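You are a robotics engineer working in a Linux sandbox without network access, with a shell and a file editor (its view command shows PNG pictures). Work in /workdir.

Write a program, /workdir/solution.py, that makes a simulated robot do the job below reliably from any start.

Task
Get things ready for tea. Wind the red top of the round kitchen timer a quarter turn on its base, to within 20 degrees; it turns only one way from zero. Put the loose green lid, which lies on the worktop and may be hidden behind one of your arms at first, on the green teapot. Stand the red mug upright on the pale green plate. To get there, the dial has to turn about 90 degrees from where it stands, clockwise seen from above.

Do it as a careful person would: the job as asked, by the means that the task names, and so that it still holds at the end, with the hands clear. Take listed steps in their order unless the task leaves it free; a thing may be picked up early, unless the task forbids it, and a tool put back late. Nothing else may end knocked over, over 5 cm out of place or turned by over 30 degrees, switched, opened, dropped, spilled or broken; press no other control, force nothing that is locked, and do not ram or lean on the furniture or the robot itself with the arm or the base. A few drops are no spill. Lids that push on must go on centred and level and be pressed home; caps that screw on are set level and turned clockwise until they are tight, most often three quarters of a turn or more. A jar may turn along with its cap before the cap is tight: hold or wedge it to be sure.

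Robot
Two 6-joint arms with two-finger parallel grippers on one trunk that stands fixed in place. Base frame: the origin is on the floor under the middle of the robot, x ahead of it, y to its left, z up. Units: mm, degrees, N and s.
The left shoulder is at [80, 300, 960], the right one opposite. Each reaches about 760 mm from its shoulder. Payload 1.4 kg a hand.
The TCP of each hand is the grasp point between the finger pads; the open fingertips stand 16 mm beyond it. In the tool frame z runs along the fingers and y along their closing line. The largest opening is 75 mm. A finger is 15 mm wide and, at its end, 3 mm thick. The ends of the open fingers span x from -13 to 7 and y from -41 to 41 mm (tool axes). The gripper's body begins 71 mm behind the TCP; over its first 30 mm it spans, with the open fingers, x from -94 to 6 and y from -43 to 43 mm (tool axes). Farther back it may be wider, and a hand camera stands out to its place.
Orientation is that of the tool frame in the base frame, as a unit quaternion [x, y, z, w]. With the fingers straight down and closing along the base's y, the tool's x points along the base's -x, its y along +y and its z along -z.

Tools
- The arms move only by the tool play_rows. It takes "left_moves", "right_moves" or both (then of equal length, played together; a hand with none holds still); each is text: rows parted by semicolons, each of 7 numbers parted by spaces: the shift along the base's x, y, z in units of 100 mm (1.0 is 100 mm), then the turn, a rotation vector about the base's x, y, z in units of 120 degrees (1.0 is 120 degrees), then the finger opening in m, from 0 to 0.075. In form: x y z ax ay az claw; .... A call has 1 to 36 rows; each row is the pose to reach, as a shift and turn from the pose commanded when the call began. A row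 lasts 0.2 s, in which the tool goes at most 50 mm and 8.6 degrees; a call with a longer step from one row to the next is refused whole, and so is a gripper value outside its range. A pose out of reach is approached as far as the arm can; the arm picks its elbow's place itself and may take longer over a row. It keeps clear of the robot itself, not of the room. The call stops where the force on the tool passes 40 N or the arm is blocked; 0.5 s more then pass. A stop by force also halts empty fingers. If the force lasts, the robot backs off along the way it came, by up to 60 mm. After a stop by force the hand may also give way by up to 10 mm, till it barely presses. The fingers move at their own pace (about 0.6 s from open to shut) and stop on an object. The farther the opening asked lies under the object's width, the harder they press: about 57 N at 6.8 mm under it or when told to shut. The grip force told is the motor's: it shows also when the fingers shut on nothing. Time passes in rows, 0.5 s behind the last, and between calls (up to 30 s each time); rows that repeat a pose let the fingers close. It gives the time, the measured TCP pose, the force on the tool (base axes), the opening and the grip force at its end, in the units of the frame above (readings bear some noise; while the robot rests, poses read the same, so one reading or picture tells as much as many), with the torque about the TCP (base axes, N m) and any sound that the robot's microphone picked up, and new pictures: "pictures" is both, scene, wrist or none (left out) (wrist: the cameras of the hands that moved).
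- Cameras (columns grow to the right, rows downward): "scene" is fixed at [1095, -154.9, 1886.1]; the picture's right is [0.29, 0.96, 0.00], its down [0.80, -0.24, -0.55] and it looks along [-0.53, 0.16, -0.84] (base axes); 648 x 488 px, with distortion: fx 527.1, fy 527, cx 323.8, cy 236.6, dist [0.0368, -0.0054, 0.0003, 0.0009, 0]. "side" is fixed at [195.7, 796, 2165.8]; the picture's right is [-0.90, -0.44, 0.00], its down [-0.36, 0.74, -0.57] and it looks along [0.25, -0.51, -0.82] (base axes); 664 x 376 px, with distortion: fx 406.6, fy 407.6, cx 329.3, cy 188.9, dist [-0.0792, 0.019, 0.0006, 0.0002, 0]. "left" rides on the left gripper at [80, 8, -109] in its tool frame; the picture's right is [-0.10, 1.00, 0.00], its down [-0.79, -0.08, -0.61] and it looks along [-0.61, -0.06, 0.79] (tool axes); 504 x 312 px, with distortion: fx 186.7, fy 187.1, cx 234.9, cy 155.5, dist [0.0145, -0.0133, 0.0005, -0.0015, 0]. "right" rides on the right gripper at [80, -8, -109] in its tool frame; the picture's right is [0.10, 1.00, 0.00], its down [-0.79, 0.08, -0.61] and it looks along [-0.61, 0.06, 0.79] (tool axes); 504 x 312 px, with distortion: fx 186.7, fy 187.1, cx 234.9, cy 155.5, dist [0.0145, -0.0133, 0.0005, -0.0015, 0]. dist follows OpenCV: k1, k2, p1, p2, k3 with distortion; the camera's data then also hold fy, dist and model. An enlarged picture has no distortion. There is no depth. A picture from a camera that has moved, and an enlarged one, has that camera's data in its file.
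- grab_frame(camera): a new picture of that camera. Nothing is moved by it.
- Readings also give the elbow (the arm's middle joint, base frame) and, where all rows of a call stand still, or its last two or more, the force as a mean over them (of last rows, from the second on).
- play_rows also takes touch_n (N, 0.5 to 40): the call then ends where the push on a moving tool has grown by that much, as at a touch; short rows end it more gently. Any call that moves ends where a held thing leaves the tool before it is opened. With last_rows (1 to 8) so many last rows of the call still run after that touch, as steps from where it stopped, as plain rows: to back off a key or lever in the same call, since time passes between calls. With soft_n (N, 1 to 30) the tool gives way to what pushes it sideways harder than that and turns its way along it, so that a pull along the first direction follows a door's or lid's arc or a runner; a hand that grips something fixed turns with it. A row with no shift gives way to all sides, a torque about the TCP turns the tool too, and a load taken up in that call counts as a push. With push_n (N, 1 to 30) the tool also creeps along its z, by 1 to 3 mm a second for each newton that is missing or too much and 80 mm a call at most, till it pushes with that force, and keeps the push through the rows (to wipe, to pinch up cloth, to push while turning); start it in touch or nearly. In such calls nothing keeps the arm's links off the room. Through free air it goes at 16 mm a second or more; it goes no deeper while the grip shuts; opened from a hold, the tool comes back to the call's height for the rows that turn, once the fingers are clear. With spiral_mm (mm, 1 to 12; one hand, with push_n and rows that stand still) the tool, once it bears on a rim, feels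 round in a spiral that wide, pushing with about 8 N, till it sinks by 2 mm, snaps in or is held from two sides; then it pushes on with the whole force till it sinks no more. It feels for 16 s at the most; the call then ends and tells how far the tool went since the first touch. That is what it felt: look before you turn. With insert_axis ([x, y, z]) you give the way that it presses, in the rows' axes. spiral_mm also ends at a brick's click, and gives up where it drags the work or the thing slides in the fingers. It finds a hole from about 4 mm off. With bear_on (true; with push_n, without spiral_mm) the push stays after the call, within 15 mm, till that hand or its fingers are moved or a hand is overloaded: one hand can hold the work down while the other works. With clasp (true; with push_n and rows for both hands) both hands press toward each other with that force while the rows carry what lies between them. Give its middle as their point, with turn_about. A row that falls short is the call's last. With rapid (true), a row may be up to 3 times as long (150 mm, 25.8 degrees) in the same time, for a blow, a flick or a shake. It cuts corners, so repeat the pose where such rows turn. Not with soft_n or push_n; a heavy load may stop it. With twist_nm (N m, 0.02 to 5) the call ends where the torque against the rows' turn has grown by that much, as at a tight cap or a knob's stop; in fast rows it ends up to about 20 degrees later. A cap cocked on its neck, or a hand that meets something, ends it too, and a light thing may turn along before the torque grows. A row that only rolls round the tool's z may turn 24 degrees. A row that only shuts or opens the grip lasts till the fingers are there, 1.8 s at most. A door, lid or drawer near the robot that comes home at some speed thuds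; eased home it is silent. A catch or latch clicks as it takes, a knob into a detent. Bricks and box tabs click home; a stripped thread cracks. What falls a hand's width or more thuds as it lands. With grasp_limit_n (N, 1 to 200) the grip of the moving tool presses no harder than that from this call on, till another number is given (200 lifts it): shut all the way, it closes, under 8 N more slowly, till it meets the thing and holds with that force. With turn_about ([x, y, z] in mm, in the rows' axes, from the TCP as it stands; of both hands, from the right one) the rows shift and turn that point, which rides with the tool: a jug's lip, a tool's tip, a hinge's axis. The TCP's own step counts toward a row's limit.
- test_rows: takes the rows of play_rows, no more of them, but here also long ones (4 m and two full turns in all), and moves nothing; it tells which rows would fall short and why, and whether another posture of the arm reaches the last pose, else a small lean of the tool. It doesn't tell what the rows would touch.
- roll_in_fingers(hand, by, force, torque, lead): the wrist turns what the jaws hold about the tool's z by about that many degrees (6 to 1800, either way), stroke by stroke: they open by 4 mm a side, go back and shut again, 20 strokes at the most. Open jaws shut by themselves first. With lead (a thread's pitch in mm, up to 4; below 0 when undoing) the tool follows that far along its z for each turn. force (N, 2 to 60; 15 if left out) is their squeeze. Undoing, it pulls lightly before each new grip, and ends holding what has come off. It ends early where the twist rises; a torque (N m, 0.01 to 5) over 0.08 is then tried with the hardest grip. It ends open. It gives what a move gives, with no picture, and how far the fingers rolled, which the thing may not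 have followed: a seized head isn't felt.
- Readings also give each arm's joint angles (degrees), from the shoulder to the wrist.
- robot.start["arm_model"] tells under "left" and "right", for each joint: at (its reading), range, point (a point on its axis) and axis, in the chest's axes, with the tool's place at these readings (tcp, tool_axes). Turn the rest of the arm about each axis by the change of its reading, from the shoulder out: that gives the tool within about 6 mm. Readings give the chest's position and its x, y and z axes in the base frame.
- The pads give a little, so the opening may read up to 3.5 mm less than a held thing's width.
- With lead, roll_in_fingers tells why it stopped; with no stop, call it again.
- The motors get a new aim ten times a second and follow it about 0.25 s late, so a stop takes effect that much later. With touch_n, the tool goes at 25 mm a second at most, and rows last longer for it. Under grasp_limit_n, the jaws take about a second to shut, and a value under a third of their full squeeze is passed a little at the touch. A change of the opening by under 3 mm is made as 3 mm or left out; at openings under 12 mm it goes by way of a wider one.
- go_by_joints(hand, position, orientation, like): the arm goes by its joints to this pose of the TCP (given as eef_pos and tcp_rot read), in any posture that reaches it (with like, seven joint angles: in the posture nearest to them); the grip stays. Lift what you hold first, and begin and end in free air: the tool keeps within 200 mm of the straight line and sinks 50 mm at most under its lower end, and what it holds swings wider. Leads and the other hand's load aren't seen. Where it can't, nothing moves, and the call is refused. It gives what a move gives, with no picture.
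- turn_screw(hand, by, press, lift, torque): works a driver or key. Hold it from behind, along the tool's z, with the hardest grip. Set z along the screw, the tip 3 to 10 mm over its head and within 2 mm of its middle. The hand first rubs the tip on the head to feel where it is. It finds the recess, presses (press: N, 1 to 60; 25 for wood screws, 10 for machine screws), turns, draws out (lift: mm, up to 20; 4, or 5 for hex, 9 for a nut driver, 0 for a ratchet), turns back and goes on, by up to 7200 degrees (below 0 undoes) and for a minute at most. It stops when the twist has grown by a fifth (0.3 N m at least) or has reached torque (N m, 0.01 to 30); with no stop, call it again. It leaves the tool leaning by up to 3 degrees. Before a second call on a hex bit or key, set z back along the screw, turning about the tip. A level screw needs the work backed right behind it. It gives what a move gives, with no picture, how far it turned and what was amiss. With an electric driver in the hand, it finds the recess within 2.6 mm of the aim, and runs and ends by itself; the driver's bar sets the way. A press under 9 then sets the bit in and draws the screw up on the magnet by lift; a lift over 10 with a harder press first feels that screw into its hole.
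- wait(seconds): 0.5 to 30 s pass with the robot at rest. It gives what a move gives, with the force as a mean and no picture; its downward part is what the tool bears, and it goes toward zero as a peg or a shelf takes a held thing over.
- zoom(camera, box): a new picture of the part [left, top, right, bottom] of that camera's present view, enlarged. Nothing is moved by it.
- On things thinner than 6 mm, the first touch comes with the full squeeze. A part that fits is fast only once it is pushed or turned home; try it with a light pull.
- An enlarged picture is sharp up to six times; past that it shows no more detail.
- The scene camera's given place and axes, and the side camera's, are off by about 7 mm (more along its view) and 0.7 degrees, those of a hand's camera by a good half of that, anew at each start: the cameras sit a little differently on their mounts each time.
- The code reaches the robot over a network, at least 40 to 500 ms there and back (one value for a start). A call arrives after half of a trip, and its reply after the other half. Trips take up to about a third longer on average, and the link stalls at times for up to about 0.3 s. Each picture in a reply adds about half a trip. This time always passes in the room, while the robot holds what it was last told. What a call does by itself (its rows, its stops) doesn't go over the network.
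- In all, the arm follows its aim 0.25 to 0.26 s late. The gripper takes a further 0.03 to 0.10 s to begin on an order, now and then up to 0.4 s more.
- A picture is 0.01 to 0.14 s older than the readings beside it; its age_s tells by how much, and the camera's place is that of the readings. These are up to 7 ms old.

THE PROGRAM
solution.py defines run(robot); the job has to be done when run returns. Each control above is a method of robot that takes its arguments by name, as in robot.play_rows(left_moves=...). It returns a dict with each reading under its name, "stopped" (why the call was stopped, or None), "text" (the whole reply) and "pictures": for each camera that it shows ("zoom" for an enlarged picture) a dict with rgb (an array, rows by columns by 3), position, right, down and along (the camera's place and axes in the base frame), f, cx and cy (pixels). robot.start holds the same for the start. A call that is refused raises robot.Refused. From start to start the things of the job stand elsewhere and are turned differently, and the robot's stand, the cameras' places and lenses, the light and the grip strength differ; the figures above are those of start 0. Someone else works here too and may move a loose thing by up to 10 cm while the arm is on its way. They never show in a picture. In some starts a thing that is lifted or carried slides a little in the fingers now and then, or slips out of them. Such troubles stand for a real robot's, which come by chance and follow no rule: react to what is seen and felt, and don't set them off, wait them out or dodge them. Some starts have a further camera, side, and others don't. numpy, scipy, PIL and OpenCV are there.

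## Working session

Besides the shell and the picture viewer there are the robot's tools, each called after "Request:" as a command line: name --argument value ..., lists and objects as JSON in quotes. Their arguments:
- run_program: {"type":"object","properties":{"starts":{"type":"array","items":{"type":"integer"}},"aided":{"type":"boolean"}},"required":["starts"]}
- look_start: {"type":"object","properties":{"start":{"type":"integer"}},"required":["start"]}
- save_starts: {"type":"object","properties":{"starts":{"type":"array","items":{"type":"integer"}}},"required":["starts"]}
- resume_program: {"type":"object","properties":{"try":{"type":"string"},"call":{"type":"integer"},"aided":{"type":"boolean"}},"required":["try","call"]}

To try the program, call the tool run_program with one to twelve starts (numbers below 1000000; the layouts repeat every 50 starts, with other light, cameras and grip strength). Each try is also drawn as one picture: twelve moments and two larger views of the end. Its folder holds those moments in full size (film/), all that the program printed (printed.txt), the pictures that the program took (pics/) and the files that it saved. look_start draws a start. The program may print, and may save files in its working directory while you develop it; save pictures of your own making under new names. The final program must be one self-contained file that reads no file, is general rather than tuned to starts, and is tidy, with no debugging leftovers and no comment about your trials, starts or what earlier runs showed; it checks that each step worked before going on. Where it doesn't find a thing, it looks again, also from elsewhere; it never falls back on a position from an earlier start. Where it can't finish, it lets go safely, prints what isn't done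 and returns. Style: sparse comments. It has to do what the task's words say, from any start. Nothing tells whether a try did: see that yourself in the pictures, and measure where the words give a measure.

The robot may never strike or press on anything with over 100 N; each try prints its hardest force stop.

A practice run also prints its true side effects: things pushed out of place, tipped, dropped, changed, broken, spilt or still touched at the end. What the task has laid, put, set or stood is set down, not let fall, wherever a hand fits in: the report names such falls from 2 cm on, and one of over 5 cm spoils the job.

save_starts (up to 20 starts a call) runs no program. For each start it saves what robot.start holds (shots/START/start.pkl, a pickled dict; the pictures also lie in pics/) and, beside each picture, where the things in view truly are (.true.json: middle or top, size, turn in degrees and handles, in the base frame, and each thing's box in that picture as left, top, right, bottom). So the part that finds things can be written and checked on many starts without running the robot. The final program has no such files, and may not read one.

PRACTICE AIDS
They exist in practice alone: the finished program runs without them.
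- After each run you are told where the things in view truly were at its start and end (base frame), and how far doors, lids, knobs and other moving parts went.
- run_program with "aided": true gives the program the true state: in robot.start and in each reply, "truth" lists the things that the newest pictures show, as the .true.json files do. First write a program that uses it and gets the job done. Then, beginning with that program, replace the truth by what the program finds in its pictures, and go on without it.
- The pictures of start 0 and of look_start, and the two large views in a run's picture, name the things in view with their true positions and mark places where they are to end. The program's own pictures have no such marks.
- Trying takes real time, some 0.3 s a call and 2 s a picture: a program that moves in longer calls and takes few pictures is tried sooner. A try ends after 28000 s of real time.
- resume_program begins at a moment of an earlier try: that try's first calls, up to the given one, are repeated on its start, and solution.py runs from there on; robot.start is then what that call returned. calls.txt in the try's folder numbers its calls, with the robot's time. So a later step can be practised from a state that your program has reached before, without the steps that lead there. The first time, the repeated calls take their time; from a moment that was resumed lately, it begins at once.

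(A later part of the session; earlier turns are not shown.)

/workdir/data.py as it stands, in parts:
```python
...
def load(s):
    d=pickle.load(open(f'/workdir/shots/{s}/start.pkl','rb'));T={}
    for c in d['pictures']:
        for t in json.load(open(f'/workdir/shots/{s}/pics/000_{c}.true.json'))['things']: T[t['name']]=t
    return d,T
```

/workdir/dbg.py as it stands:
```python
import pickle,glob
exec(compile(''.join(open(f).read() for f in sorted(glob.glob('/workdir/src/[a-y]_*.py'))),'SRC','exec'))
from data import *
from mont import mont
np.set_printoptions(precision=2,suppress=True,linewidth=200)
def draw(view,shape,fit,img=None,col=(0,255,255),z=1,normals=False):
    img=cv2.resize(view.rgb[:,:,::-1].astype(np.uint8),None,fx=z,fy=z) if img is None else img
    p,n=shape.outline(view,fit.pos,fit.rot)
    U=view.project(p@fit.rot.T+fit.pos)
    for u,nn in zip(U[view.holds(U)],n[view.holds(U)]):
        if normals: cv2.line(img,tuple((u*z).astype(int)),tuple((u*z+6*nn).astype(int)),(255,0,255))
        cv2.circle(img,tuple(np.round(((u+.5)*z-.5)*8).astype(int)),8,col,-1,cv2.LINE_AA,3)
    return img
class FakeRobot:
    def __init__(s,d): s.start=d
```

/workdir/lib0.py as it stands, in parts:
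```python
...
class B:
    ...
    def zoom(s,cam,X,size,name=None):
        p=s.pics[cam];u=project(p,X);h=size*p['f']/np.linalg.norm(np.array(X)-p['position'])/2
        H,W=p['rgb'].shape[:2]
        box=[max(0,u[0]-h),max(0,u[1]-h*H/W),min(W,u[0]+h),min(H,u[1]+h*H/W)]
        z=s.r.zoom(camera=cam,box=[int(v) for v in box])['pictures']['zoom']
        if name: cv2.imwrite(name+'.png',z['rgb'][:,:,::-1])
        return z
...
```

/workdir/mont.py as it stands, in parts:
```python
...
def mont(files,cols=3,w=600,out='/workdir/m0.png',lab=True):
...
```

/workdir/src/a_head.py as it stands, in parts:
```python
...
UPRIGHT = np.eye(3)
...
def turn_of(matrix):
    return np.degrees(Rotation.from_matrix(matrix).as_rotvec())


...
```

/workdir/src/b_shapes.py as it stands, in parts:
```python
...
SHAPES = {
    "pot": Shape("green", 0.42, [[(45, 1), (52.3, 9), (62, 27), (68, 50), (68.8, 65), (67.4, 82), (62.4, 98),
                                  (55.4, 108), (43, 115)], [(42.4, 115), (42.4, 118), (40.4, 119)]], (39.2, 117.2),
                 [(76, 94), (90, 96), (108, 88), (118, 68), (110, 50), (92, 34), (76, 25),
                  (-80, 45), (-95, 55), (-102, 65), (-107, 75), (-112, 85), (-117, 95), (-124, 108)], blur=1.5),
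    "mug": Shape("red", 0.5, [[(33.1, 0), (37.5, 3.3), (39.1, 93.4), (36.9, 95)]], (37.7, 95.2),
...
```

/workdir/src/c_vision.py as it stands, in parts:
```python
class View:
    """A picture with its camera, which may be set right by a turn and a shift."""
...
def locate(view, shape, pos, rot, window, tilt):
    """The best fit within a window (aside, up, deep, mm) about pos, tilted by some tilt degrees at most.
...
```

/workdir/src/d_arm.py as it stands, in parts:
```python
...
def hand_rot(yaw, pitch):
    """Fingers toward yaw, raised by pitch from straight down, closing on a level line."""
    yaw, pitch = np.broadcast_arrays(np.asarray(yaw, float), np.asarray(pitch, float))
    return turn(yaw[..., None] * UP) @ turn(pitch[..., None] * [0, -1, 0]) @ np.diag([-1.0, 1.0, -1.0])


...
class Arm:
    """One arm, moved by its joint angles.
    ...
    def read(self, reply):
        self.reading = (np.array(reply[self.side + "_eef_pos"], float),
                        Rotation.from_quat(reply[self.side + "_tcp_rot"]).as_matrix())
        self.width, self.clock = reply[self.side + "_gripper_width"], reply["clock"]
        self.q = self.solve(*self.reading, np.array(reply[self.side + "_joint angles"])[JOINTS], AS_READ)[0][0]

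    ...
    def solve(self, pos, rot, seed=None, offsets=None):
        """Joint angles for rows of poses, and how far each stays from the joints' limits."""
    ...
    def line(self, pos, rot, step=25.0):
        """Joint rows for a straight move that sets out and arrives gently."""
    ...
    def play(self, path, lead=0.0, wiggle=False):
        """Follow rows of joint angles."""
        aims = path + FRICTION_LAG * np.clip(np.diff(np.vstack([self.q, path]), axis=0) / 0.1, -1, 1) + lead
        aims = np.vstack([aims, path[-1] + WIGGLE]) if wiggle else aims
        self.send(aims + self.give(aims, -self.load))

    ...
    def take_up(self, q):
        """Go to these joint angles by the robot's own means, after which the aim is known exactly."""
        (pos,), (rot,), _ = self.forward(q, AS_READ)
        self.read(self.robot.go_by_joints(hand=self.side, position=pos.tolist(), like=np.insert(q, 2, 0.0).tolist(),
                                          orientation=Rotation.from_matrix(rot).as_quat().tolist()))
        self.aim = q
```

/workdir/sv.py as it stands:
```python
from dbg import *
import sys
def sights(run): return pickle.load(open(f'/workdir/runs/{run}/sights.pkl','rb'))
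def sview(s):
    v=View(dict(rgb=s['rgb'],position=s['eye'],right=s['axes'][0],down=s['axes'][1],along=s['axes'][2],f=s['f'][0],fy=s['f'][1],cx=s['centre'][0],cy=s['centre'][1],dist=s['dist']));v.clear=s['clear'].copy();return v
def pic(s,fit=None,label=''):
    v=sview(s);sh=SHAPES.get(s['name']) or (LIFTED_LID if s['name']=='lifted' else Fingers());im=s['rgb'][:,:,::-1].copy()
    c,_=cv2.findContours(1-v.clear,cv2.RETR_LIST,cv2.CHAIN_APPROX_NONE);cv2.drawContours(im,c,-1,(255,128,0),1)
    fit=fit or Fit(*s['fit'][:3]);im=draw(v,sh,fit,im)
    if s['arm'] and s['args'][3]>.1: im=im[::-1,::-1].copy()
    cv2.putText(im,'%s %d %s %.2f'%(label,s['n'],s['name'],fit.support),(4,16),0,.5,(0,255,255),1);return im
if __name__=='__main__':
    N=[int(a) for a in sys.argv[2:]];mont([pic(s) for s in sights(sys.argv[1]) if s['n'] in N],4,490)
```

```bash
cd /workdir && ls runs/017_start0/pics | tr '\n' ' '; cat > t21.py <<'E'
from sv import *
np.set_printoptions(precision=1,suppress=True,linewidth=200)
import json
for s in sights(sys.argv[1]):
    if s['arm'] and s['args'][3]>.1:
        side,(p,r),q,w=s['arm']
        print(s['n'],s['name'],side[0],'q3 %.0f'%q[2],'eye',(s['eye']-p)@r,'ax',(s['axes'][2]@r*57.3),'off',s['fit'][0]-s['args'][0],'%.2f'%s['fit'][2])
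E
python t21.py 017_start0; cat runs/017_start0/pics/003_zoom.json
```

```text
000_left.json 000_left.png 000_right.json 000_right.png 000_scene.json 000_scene.png 000_side.json 000_side.png 003_zoom.json 003_zoom.png 007_zoom.json 007_zoom.png 008_scene.json 008_scene.png 009_zoom.json 009_zoom.png 010_zoom.json 010_zoom.png 011_zoom.json 011_zoom.png 012_zoom.json 012_zoom.png 013_zoom.json 013_zoom.png 016_scene.json 016_scene.png 017_zoom.json 017_zoom.png 019_zoom.json 019_zoom.png 023_scene.json 023_scene.png 024_zoom.json 024_zoom.png 026_zoom.json 026_zoom.png 029_zoom.json 029_zoom.png 031_zoom.json 031_zoom.png 032_zoom.json 032_zoom.png 039_zoom.json 039_zoom.png 040_zoom.json 040_zoom.png 043_scene.json 043_scene.png 044_zoom.json 044_zoom.png 046_zoom.json 046_zoom.png 049_zoom.json 049_zoom.png 050_zoom.json 050_zoom.png 056_zoom.json 056_zoom.png 057_zoom.json 057_zoom.png 062_scene.json 062_scene.png 063_zoom.json 063_zoom.png 065_zoom.json 065_zoom.png 069_scene.json 069_scene.png 070_zoom.json 070_zoom.png 073_scene.json 073_scene.png 074_zoom.json 074_zoom.png 076_zoom.json 076_zoom.png 079_zoom.json 079_zoom.png 084_zoom.json 084_zoom.png 087_scene.json 087_scene.png 088_zoom.json 088_zoom.png 089_zoom.json 089_zoom.png 091_zoom.json 091_zoom.png 092_zoom.json 092_zoom.png 098_zoom.json 098_zoom.png 104_scene.json 104_scene.png 105_zoom.json 105_zoom.png 107_scene.json 107_scene.png 110_scene.json 110_scene.png 111_zoom.json 111_zoom.png 113_zoom.json 113_zoom.png 118_zoom.json 118_zoom.png 120_zoom.json 120_zoom.png 124_zoom.json 124_zoom.png 126_scene.json 126_scene.png 127_zoom.json 127_zoom.png 128_zoom.json 128_zoom.png 129_zoom.json 129_zoom.png 130_scene.json 130_scene.png 131_zoom.json 131_zoom.png 133_scene.json 133_scene.png 134_zoom.json 134_zoom.png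 135_zoom.json 135_zoom.png 136_zoom.json 136_zoom.png 137_scene.json 137_scene.png 138_zoom.json 138_zoom.png 140_scene.json 140_scene.png 141_zoom.json 141_zoom.png 142_zoom.json 142_zoom.png 143_zoom.json 143_zoom.png 145_scene.json 145_scene.png 146_zoom.json 146_zoom.png 15 timer l q3 17 eye [  79.1    6.3 -115. ] ax [-35.3  -3.5  45. ] off [-14.8  13.6 -20.2] 1.00
17 timer l q3 31 eye [  82.3    7.9 -112. ] ax [-34.9  -3.4  45.3] off [20.7  2.   9.4] 0.71
21 timer l q3 37 eye [  84.     8.6 -113.4] ax [-34.6  -3.4  45.5] off [ -9.8 -11.   25.4] 1.00
23 timer l q3 38 eye [  82.6    7.3 -112.2] ax [-35.   -3.4  45.2] off [-6.3  3.8 -9.7] 1.00
25 timer l q3 43 eye [  82.6    7.1 -112.1] ax [-35.   -3.4  45.3] off [-0.8  0.1 -0.4] 0.97
27 timer l q3 55 eye [  82.2    7.4 -112.4] ax [-35.   -3.5  45.3] off [ 0.5 -0.7 -0.4] 0.86
33 timer l q3 67 eye [  82.1    7.2 -111.6] ax [-35.   -3.3  45.3] off [-1.5 -1.5 -0.6] 0.96
37 timer l q3 30 eye [  83.     7.3 -111.9] ax [-34.8  -3.3  45.4] off [-0.7 -0.2  1.3] 0.99
39 timer l q3 26 eye [  82.5    7.2 -112.2] ax [-35.   -3.4  45.3] off [2.  1.7 0.5] 1.00
41 timer l q3 46 eye [  82.2    7.4 -112.6] ax [-35.   -3.4  45.3] off [-1.6 -0.4 -1. ] 0.89
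47 timer l q3 63 eye [  81.9    7.2 -112.1] ax [-34.9  -3.5  45.3] off [-0.8 -0.3 -0.8] 1.00
53 lid r q3 58 eye [  87.4   -5.8 -113.3] ax [-35.    3.5  45.2] off [ -0.7 -12.8 -11.9] 0.89
55 lid r q3 45 eye [  87.1   -5.6 -113.7] ax [-34.9   3.4  45.3] off [-68.5   0.2   2.4] 0.67
63 lid r q3 87 eye [  87.3   -5.5 -113.2] ax [-35.    3.4  45.3] off [-1.2  0.  -1.5] 0.83
65 lid r q3 80 eye [  86.6   -5.8 -113.8] ax [-34.9   3.5  45.3] off [1.1 1.5 1.7] 0.83
67 lid r q3 85 eye [  87.4   -6.1 -113.5] ax [-35.    3.4  45.3] off [1.5 0.1 0. ] 0.65
71 lifted r q3 79 eye [  86.1   -5.6 -113.7] ax [-35.    3.5  45.2] off [-0.6  0.3  1.4] 0.78
74 lifted r q3 20 eye [  86.9   -5.7 -113.1] ax [-34.9   3.5  45.3] off [-0.5 -0.4 -0.9] 0.74
75 pot r q3 20 eye [  87.5   -5.7 -112.8] ax [-34.7   3.5  45.4] off [-5.8  2.2  0.9] 0.75
77 lifted r q3 32 eye [  87.1   -5.7 -113.6] ax [-34.9   3.4  45.3] off [-0.9 -0.3  0. ] 0.71
78 pot r q3 32 eye [  87.1   -5.7 -113.6] ax [-34.9   3.4  45.3] off [-1.  -0.7  0.1] 0.69
83 lid r q3 30 eye [  87.    -5.7 -113.2] ax [-34.9   3.4  45.3] off [ 1.8  2.1 -0.1] 0.69
88 mug l q3 42 eye [  82.     7.4 -112.3] ax [-35.   -3.4  45.3] off [18.9  2.4  1.7] 0.89
94 mug l q3 76 eye [  82.1    6.8 -112.4] ax [-35.   -3.3  45.3] off [ 1.8  0.5 -2.6] 0.94
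96 mug l q3 17 eye [  86.2    6.5 -107.6] ax [-34.3  -3.3  45.8] off [-16.3   4.  -29.1] 0.50
100 mug l q3 50 eye [  82.2    7.4 -111.9] ax [-35.   -3.4  45.2] off [20.5 -2.4 31. ] 0.90
102 mug l q3 52 eye [  82.2    7.2 -112.4] ax [-35.   -3.3  45.3] off [ 1.  -1.1  0.9] 0.88
105 mug l q3 41 eye [  82.3    7.6 -112. ] ax [-35.   -3.4  45.3] off [-2.3  1.3 -0.2] 0.94
108 mug l q3 48 eye [  82.2    6.9 -112.4] ax [-35.   -3.4  45.3] off [-0.1 -0.4  0.4] 0.97
109 plate l q3 48 eye [  82.2    6.9 -112.4] ax [-35.   -3.4  45.3] off [-4.6 -6.9  0.4] 0.49
110 plate l q3 48 eye [  82.2    6.9 -112.4] ax [-35.   -3.4  45.3] off [-4.2 -6.7  0.1] 0.46
115 mug l q3 49 eye [  82.4    7.6 -112.1] ax [-34.9  -3.5  45.3] off [-0.2  0.3 -0.3] 0.98
116 plate l q3 49 eye [  82.3    7.6 -112.2] ax [-35.   -3.5  45.3] off [-4.  -7.1  0.1] 0.48
117 plate l q3 49 eye [  82.3    7.6 -112.2] ax [-35.   -3.5  45.3] off [-3.7 -6.9 -0.1] 0.47
122 mug l q3 49 eye [  82.5    6.9 -112. ] ax [-35.   -3.3  45.3] off [ 0.3 -0.1 -0.1] 0.96
123 plate l q3 49 eye [  82.5    6.9 -112. ] ax [-35.   -3.3  45.3] off [-3.9 -7.5  0.2] 0.47
124 plate l q3 49 eye [  82.5    6.9 -112. ] ax [-35.   -3.3  45.3] off [-3.5 -7.2 -0.1] 0.44
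{"position": [163.7, 307.4, 1113.3], "right": [0.0554, 0.9953, 0.0797], "down": [-0.0574, -0.0766, 0.9954], "along": [0.9968, -0.0596, 0.053], "f": 539.1, "cx": 243.9, "cy": 136.1, "age_s": 0.021}
```

```bash
cd /workdir && cat > solution.py <<'E'
import pickle
def run(robot):
    out=[dict(robot.start)]
    for k in range(10):
        out.append(robot.zoom(camera='left',box=[100,0,380,180]))
    out.append(robot.wait(seconds=1.0))
    out.append(robot.zoom(camera='left',box=[100,0,380,180]))
    out.append(robot.wait(seconds=3.0))
    out.append(robot.zoom(camera='left',box=[100,0,380,180]))
    pickle.dump(out,open('out.pkl','wb'))
E
```

```text
(no output)
```

Request:
resume_program --try "017_start0" --call 95 --aided true

```text
start 0: the program ran to its end; ended at 148 s after 14 calls; force stops 0; side effects: none; picture: runs/018_start0/film.png
truly, at the start (base frame, mm): dial middle [573.0, 76.0, 948.0], turned to 0.0 degrees (shut 0.0, open 355.0); teapot lid middle [663.0, -386.0, 920.0], turned -42.0 degrees; teapot middle [596.0, -163.0, 959.0], turned -17.0 degrees; mug middle [669.0, 229.0, 947.0], turned -91.0 degrees; side plate middle [624.0, 443.0, 910.0], turned -79.0 degrees; kitchen timer middle [573.0, 76.0, 917.0], turned -14.0 degrees; sponge middle [825.0, -207.0, 914.0]
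truly, at the end (base frame, mm): dial middle [573.0, 77.0, 948.0], turned to 84.7 degrees (shut 0.0, open 355.0); teapot lid middle [601.0, -162.0, 1029.0], turned -15.0 degrees; teapot middle [596.0, -163.0, 959.0], turned -17.0 degrees; mug middle [669.0, 229.0, 947.0], turned -91.0 degrees; side plate middle [624.0, 443.0, 910.0], turned -79.0 degrees; kitchen timer middle [573.0, 77.0, 917.0], turned -16.0 degrees; coupe glass middle [884.0, 271.0, 837.0], turned -90.0 degrees; spray rocker middle [897.0, 216.0, 1151.0], turned to 0.0 degrees (shut 12.0, open 0.0); spray head middle [913.0, 204.0, 1139.0], slid to -0.0 (shut 0.0, open 150.0); jam spoon middle [874.0, 317.0, 764.0], turned -169.0 degrees; cocktail strainer middle [876.0, 384.0, 785.0], turned -78.0 degrees; sink strainer middle [956.0, 229.0, 745.0], turned -90.0 degrees; strainer knob middle [956.0, 229.0, 747.0], slid to 0.0 (shut 0.0, open 4.0); measuring jug middle [1042.0, 329.0, 819.0], turned -62.0 degrees
truly, parts that move: dial turns from 0 (shut) to 355 (open) degrees: 0 at the start, 0 to 93.1 on the way, 84.7 at the end; spray rocker turns from 12 (shut) to 0 (open) degrees: 0 at the start, 0 to 0 on the way, 0 at the end; spray head slides from 0 (shut) to 150 (open) mm: -0 at the start, -0 to -0 on the way, -0 at the end; strainer knob slides from 0 (shut) to 4 (open) mm: 0 at the start, 0 to 0 on the way, 0 at the end; tap spout turns from -29 (shut) to 75 (open) degrees: -29.3 at the start, -29.3 to -29.3 on the way, -29.3 at the end
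```

```bash
cd /workdir && cat > t22.py <<'E'
from sv import *
np.set_printoptions(precision=1,suppress=True,linewidth=200)
O=pickle.load(open('runs/018_start0/out.pkl','rb'))
print(list(O[0].keys()))
ims=[]
for o in O:
    if 'clock' in o: print('clock',o['clock'],o['left_eef_pos'],o['left_joint angles'])
    if 'zoom' in o.get('pictures',{}):
        p=o['pictures']['zoom']; v=View(p); pos=np.array([669.3,248,900.])
        f=locate(v,SHAPES['mug'],pos,UPRIGHT,(60,50,50),4.)
        print(p['position'],p['along'],p.get('age_s'),f.pos-pos,turn_of(f.rot),'%.2f'%f.support)
        ims.append(draw(v,SHAPES['mug'],f)[::-1,::-1].copy())
mont(ims,4,400)
E
python t22.py; sed -n 94,112p runs/018_start0/calls.txt
```

```text
['stopped', 'text', 'clock', 'left_eef_pos', 'left_tcp_rot', 'left_force', 'left_torque', 'left_gripper_width', 'left_finger_force', 'left_joint angles', 'left_elbow', 'right_eef_pos', 'right_tcp_rot', 'right_force', 'right_torque', 'right_gripper_width', 'right_finger_force', 'right_joint angles', 'right_elbow', "left joints allow a turn about the tool's z of", 'chest position', 'chest axes', 'truth', 'pictures', 'arm_model']
clock 139.5 [665.1, 285.0, 1007.5] [3.5, 58.6, 0.0, 18.5, 59.0, 98.9, 5.6]
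[ 531.7  275.3 1024.4] [ 1.   0.1 -0.2] 0.035 [-20.   11.6 -40. ] [ 1.7 -0.6  0. ] 0.45
[ 531.5  274.8 1013.7] [ 1.   0.1 -0.2] 0.038 [-27.4  11.7 -50.9] [2.2 3.4 0. ] 0.57
[ 530.8  275.1 1015.4] [ 1.   0.1 -0.2] 0.021 [-28.8  11.8 -54.9] [1.6 1.6 0. ] 0.52
[ 532.4  275.4 1024.7] [ 1.   0.1 -0.1] 0.034 [-24.1  12.2 -47.9] [ 1.2 -1.8  0. ] 0.45
[ 533.3  275.3 1024.8] [ 1.   0.1 -0.1] 0.044 [-21.1  11.5 -41.9] [1.4 0.3 0. ] 0.50
[ 533.4  275.3 1025.1] [ 1.   0.1 -0.1] 0.027 [-17.7  11.4 -35.6] [2.1 2.3 0. ] 0.62
[ 533.4  275.3 1025.1] [ 1.   0.1 -0.1] 0.03 [-14.4  10.5 -29.4] [2.1 4.5 0. ] 0.75
[ 533.3  275.3 1025.1] [ 1.   0.1 -0.1] 0.033 [ -7.9   9.2 -20.1] [1.8 3.5 0. ] 0.73
[ 533.3  275.3 1025. ] [ 1.   0.1 -0.1] 0.026 [ -1.6   8.1 -11.4] [1.6 2.9 0. ] 0.81
[ 532.8  275.2 1023.4] [ 1.   0.1 -0.1] 0.029 [ 1.7  7.3 -6.9] [1.6 2.2 0. ] 0.78
clock 144.0 [666.6, 285.4, 1000.1] [3.4, 59.9, 0.0, 17.6, 59.3, 98.9, 5.6]
[ 532.8  275.2 1023.5] [ 1.   0.1 -0.1] 0.021 [ 1.8  7.2 -6.8] [1.6 2.3 0. ] 0.80
clock 147.9 [666.5, 285.6, 1000.1] [3.4, 59.9, 0.0, 17.6, 59.3, 98.9, 5.6]
[ 532.7  275.4 1023.5] [ 1.   0.1 -0.1] 0.027 [ 1.8  7.2 -6.9] [1.6 2.3 0. ] 0.79
94 137.5 s zoom
95 139.5 s play_rows
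96 139.7 s zoom
97 139.9 s zoom
98 140.2 s zoom
99 140.5 s zoom
100 140.8 s zoom
101 141.0 s zoom
102 141.3 s zoom
103 141.6 s zoom
104 141.8 s zoom
105 142.1 s zoom
106 144.0 s wait
107 144.2 s zoom
108 147.9 s wait
109 148.3 s zoom
```

View /workdir/m0.png

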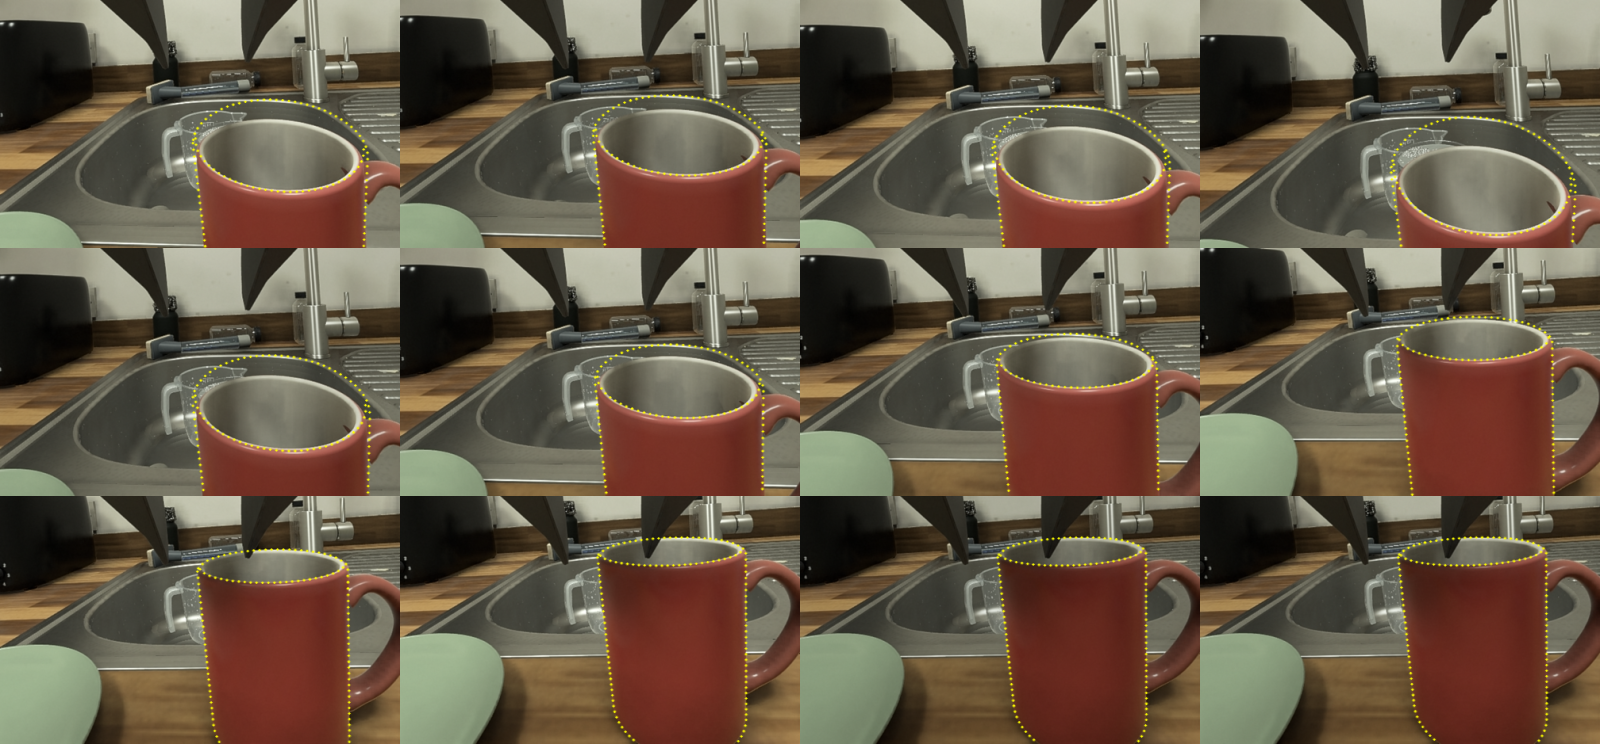

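```bash
cd /workdir && cat > exp10.py <<'E'

import pickle
def run(robot):
    robot.start["pictures"]["left"]=robot.grab_frame(camera="left")["pictures"]["left"]
    arm=Arm(robot,"left"); out=[]
    rot=hand_rot(5,44)
    def at(q3):
        xs=np.arange(520.,720,0.5); P=np.c_[xs,np.full(len(xs),250.),np.full(len(xs),1030.)]
        q=arm.solve(P,rot)[0]; return P[np.abs(q[:,2]-q3).argmin()]
    arm.take_up(arm.solve(at(70),rot)[0][0])
    def shots(tag,n):
        out.append((tag,arm.clock,arm.q.copy(),[robot.zoom(camera='left',box=[100,0,380,180])['pictures']['zoom'] for _ in range(n)]))
        arm.read(robot.wait(seconds=3)); out[-1][3].append(robot.zoom(camera='left',box=[100,0,380,180])['pictures']['zoom'])
    def slow(path,k):
        path=np.vstack([arm.q,path]); u=1/np.sin(np.radians(path[:,2]/2))
        parts=np.ceil(np.abs(np.diff(u))/k+1e-9)
        return np.vstack([np.linspace(a,b,int(n)+1)[1:] for a,b,n in zip(path,path[1:],parts)])
    shots('home',1)
    for q3,k in ((45,9),(33,9),(25,9),(25,.15),(18,.15),(18,.4)):
        for goal in (q3,70):
            p=slow(arm.line(at(goal),rot),k); arm.play(p); shots((q3,k,goal,len(p)),6)
    pickle.dump(out,open('out.pkl','wb'))
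E
cat src/[a-e]_*.py exp10.py > solution.py
```

```text
(no output)
```

Request:
resume_program --try "017_start0" --call 92 --aided true

```text
start 0: the program crashed; ended at 207 s after 77 calls; force stops 0; side effects: none; picture: runs/019_start0/film.png
truly, at the start (base frame, mm): dial middle [573.0, 76.0, 948.0], turned to 0.0 degrees (shut 0.0, open 355.0); teapot lid middle [663.0, -386.0, 920.0], turned -42.0 degrees; teapot middle [596.0, -163.0, 959.0], turned -17.0 degrees; mug middle [669.0, 229.0, 947.0], turned -91.0 degrees; side plate middle [624.0, 443.0, 910.0], turned -79.0 degrees; kitchen timer middle [573.0, 76.0, 917.0], turned -14.0 degrees; sponge middle [825.0, -207.0, 914.0]
truly, at the end (base frame, mm): dial middle [573.0, 77.0, 948.0], turned to 78.8 degrees (shut 0.0, open 355.0); teapot lid middle [601.0, -162.0, 1029.0], turned -15.0 degrees; teapot middle [596.0, -163.0, 959.0], turned -17.0 degrees; mug middle [669.0, 229.0, 947.0], turned -91.0 degrees; side plate middle [624.0, 443.0, 910.0], turned -79.0 degrees; kitchen timer middle [573.0, 77.0, 917.0], turned -16.0 degrees; spray rocker middle [897.0, 216.0, 1151.0], turned to 0.0 degrees (shut 12.0, open 0.0); spray head middle [913.0, 204.0, 1139.0], slid to -0.0 (shut 0.0, open 150.0); coupe glass middle [884.0, 271.0, 837.0], turned -90.0 degrees; jam spoon middle [874.0, 317.0, 764.0], turned -169.0 degrees; cocktail strainer middle [876.0, 384.0, 785.0], turned -78.0 degrees
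truly, parts that move: dial turns from 0 (shut) to 355 (open) degrees: 0 at the start, 0 to 93.1 on the way, 78.8 at the end; spray rocker turns from 12 (shut) to 0 (open) degrees: 0 at the start, 0 to 0 on the way, 0 at the end; spray head slides from 0 (shut) to 150 (open) mm: -0 at the start, -0 to -0 on the way, -0 at the end; strainer knob slides from 0 (shut) to 4 (open) mm: 0 at the start, 0 to 0 on the way, 0 at the end; tap spout turns from -29 (shut) to 75 (open) degrees: -29.3 at the start, -29.3 to -29.3 on the way, -29.3 at the end
Traceback (most recent call last):
  File "solution.py", line 862, in run
    p=slow(arm.line(at(goal),rot),k); arm.play(p); shots((q3,k,goal,len(p)),6)
           ~~~~~~~~^^^^^^^^^^^^^^
  File "solution.py", line 584, in line
    raise Trouble("a pose is out of reach")
<run_path>.Trouble: a pose is out of reach
```

```bash
cd /workdir && cat > t23.py <<'E'
from sv import *
np.set_printoptions(precision=1,suppress=True,linewidth=200)
import json,os
run=sys.argv[1]
calls=[l.split() for l in open(f'runs/{run}/calls.txt')][92:]
F=sorted(glob.glob(f'runs/{run}/pics/*_zoom.json'))
Z=[c for c in calls if c[-1]=='zoom']; F=F[-len(Z):]; k=0
for c in calls:
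    if c[-1]!='zoom': 
        if c[-1]!='wait': print(c)
        continue
    p=json.load(open(F[k])); p['rgb']=cv2.imread(F[k][:-4]+'png')[:,:,::-1]; k+=1
    v=View(p); pos=np.array([671.,255,893.])
    f=locate(v,SHAPES['mug'],pos,UPRIGHT,(20,40,30),4.)
    print('  ',c[1],np.array(p['position']),f.pos+f.rot@[0,0,90]-pos-[0,0,90],turn_of(f.rot)[:2],'%.2f'%f.support)
E
python t23.py 019_start0
```

```text
['93', '137.1', 's', 'grab_frame']
['94', '138.2', 's', 'go_by_joints']
   138.4 [ 438.7  247.9 1054.3] [-1.4 -8.7 -7.8] [1.9 2. ] 0.89
   142.5 [ 438.9  247.8 1054.4] [-1.3 -8.6 -7.7] [1.9 2. ] 0.94
['98', '144.1', 's', 'play_rows']
   144.3 [ 491.3  245.1 1052.9] [ 0.7 -2.8 -3.5] [1.9 2.1] 0.89
   144.5 [ 491.3  245.1 1053. ] [ 0.7 -2.8 -3.4] [1.9 2.1] 0.89
   144.9 [ 491.3  245.1 1053. ] [ 0.7 -2.9 -3.4] [1.9 2.1] 0.92
   145.1 [ 491.3  245.1 1053. ] [ 0.7 -2.9 -3.4] [1.9 2.1] 0.90
   145.4 [ 491.3  245.1 1053. ] [ 0.7 -2.9 -3.4] [1.9 2.1] 0.89
   145.6 [ 491.3  245.1 1053. ] [ 0.6 -2.9 -3.4] [1.9 2.1] 0.90
   149.6 [ 491.4  245.3 1052.9] [ 0.5 -2.9 -3.4] [1.9 2.1] 0.92
['107', '151.2', 's', 'play_rows']
   151.4 [ 441.   246.  1053.5] [-1.1 -8.  -6.3] [1.9 1.9] 0.94
   151.6 [ 440.8  246.  1053.2] [-1.2 -8.  -6.5] [1.9 1.9] 0.94
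   151.9 [ 440.9  246.  1053.2] [-1.2 -8.  -6.5] [1.9 1.9] 0.94
   152.2 [ 440.8  246.  1053.2] [-1.3 -8.  -6.5] [1.9 1.9] 0.92
   152.4 [ 440.8  246.  1053.2] [-1.3 -8.  -6.5] [1.9 1.9] 0.92
   152.7 [ 440.8  246.  1053.2] [-1.3 -8.  -6.5] [1.9 1.9] 0.91
   156.6 [ 440.7  245.9 1053.2] [-1.2 -8.  -6.5] [1.9 2. ] 0.94
['116', '158.4', 's', 'play_rows']
   158.6 [ 505.2  245.  1058.1] [ -3.2  -1.  -11.8] [2.3 3.4] 0.82
   158.9 [ 504.6  244.9 1056. ] [ 1.3 -2.3 -2.4] [1.9 2. ] 0.84
   159.2 [ 504.5  244.9 1055.8] [ 1.4 -2.4 -2.1] [1.9 2.1] 0.83
   159.5 [ 504.5  244.9 1055.8] [ 1.5 -2.4 -2.1] [1.9 2.1] 0.83
   159.8 [ 504.5  244.9 1055.7] [ 1.4 -2.4 -2.2] [1.9 2.1] 0.81
   160.0 [ 504.5  244.9 1055.7] [ 1.5 -2.4 -2.2] [1.9 2.1] 0.80
   164.0 [ 504.8  245.3 1055.2] [ 1.8 -2.3 -2.2] [2.  2.1] 0.82
['125', '165.8', 's', 'play_rows']
   166.0 [ 434.6  247.1 1044. ] [-0.3 -8.6 -5.9] [1.6 1.7] 0.96
   166.3 [ 435.7  246.7 1047.3] [-0.9 -8.7 -6.4] [1.6 1.7] 0.89
   166.6 [ 435.9  246.6 1047.3] [-0.8 -8.7 -6.7] [1.7 1.9] 0.98
   166.8 [ 435.9  246.6 1047.4] [-0.9 -8.7 -6.6] [1.7 1.8] 0.96
   167.1 [ 435.9  246.5 1047.4] [-0.9 -8.8 -6.7] [1.7 1.9] 0.96
   167.3 [ 435.9  246.5 1047.5] [-0.9 -8.8 -6.6] [1.7 1.9] 0.98
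   171.3 [ 436.2  246.6 1047.9] [-0.9 -8.5 -6.7] [1.7 1.8] 0.92
['134', '173.2', 's', 'play_rows']
   173.4 [ 511.9  246.2 1038. ] [-20.6   0.7 -38.6] [3.9 2.6] 0.51
   173.6 [ 511.2  246.4 1036.4] [-29.6   0.1 -35. ] [ 3.7 -3. ] 0.41
   173.9 [ 512.9  246.  1044. ] [-19.8   2.  -44.5] [3.5 6.4] 0.56
   174.2 [ 513.   245.9 1043.5] [-13.1   0.7 -35.7] [3.  7.1] 0.77
   174.4 [ 513.3  245.8 1047.5] [ -5.7  -0.7 -21.6] [2.5 5.1] 0.78
   174.7 [ 513.5  245.7 1048.4] [ -1.   -1.7 -12.1] [2.2 3.8] 0.79
   178.6 [ 512.9  246.  1046.5] [ 3.6 -3.3  1.7] [1.9 1.3] 0.77
['143', '180.4', 's', 'play_rows']
   180.6 [ 439.1  246.3 1053.8] [ 36.6 -14.4  58.1] [-0.5  1.3] 0.62
   180.9 [ 437.7  246.5 1054.5] [ 23.9 -14.4  51.5] [ 0.6 -5.2] 0.96
   181.2 [ 437.5  246.6 1054. ] [ 19.  -13.2  38. ] [ 0.9 -3.6] 0.96
   181.4 [ 437.5  246.6 1054.1] [ 13.6 -11.8  24.9] [ 1.2 -2. ] 0.96
   181.7 [ 437.5  246.6 1054.1] [  8.1 -10.4  11.9] [ 1.5 -0.4] 0.99
   182.0 [ 437.5  246.6 1054.1] [ 2.1 -8.9 -0.9] [1.8 1.1] 0.95
   185.9 [ 438.7  246.2 1056.5] [-1.3 -7.9 -7.3] [2. 2.] 0.93
['152', '190.9', 's', 'play_rows']
   191.1 [ 511.5  243.8 1053.2] [ 3.9 -2.3 -1.3] [2.  2.3] 0.85
   191.4 [ 511.5  243.6 1050.9] [ 5.8 -2.9  0.7] [1.9 1.9] 0.91
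   191.6 [ 511.4  243.7 1047.3] [ 4.7 -3.5  1.6] [2.  1.6] 0.81
   191.9 [ 511.4  243.7 1047.3] [ 4.8 -3.5  1.4] [2.  1.7] 0.81
   192.2 [ 511.4  243.7 1047.3] [ 4.7 -3.5  1.5] [2.  1.6] 0.79
   192.4 [ 511.4  243.7 1047.3] [ 4.6 -3.5  1.5] [2.  1.6] 0.80
   196.4 [ 511.4  243.9 1047.4] [ 4.7 -3.4  1.3] [1.9 1.6] 0.79
['161', '201.8', 's', 'play_rows']
   202.0 [ 440.2  246.7 1051. ] [-1.1 -8.2 -6.6] [1.8 1.8] 0.96
   202.3 [ 440.2  246.7 1051. ] [-1.1 -8.2 -6.6] [1.8 1.8] 0.96
   202.6 [ 440.2  246.7 1051. ] [-1.  -8.2 -6.6] [1.8 1.8] 0.96
   202.8 [ 440.2  246.7 1051. ] [-1.  -8.2 -6.6] [1.8 1.8] 0.94
   203.1 [ 440.1  246.7 1051. ] [-1.2 -8.2 -6.6] [1.8 1.8] 0.94
   203.4 [ 440.1  246.7 1051. ] [-1.1 -8.2 -6.6] [1.8 1.8] 0.94
   207.3 [ 440.   246.6 1051. ] [-1.  -8.1 -6.6] [1.8 1.8] 0.94
```

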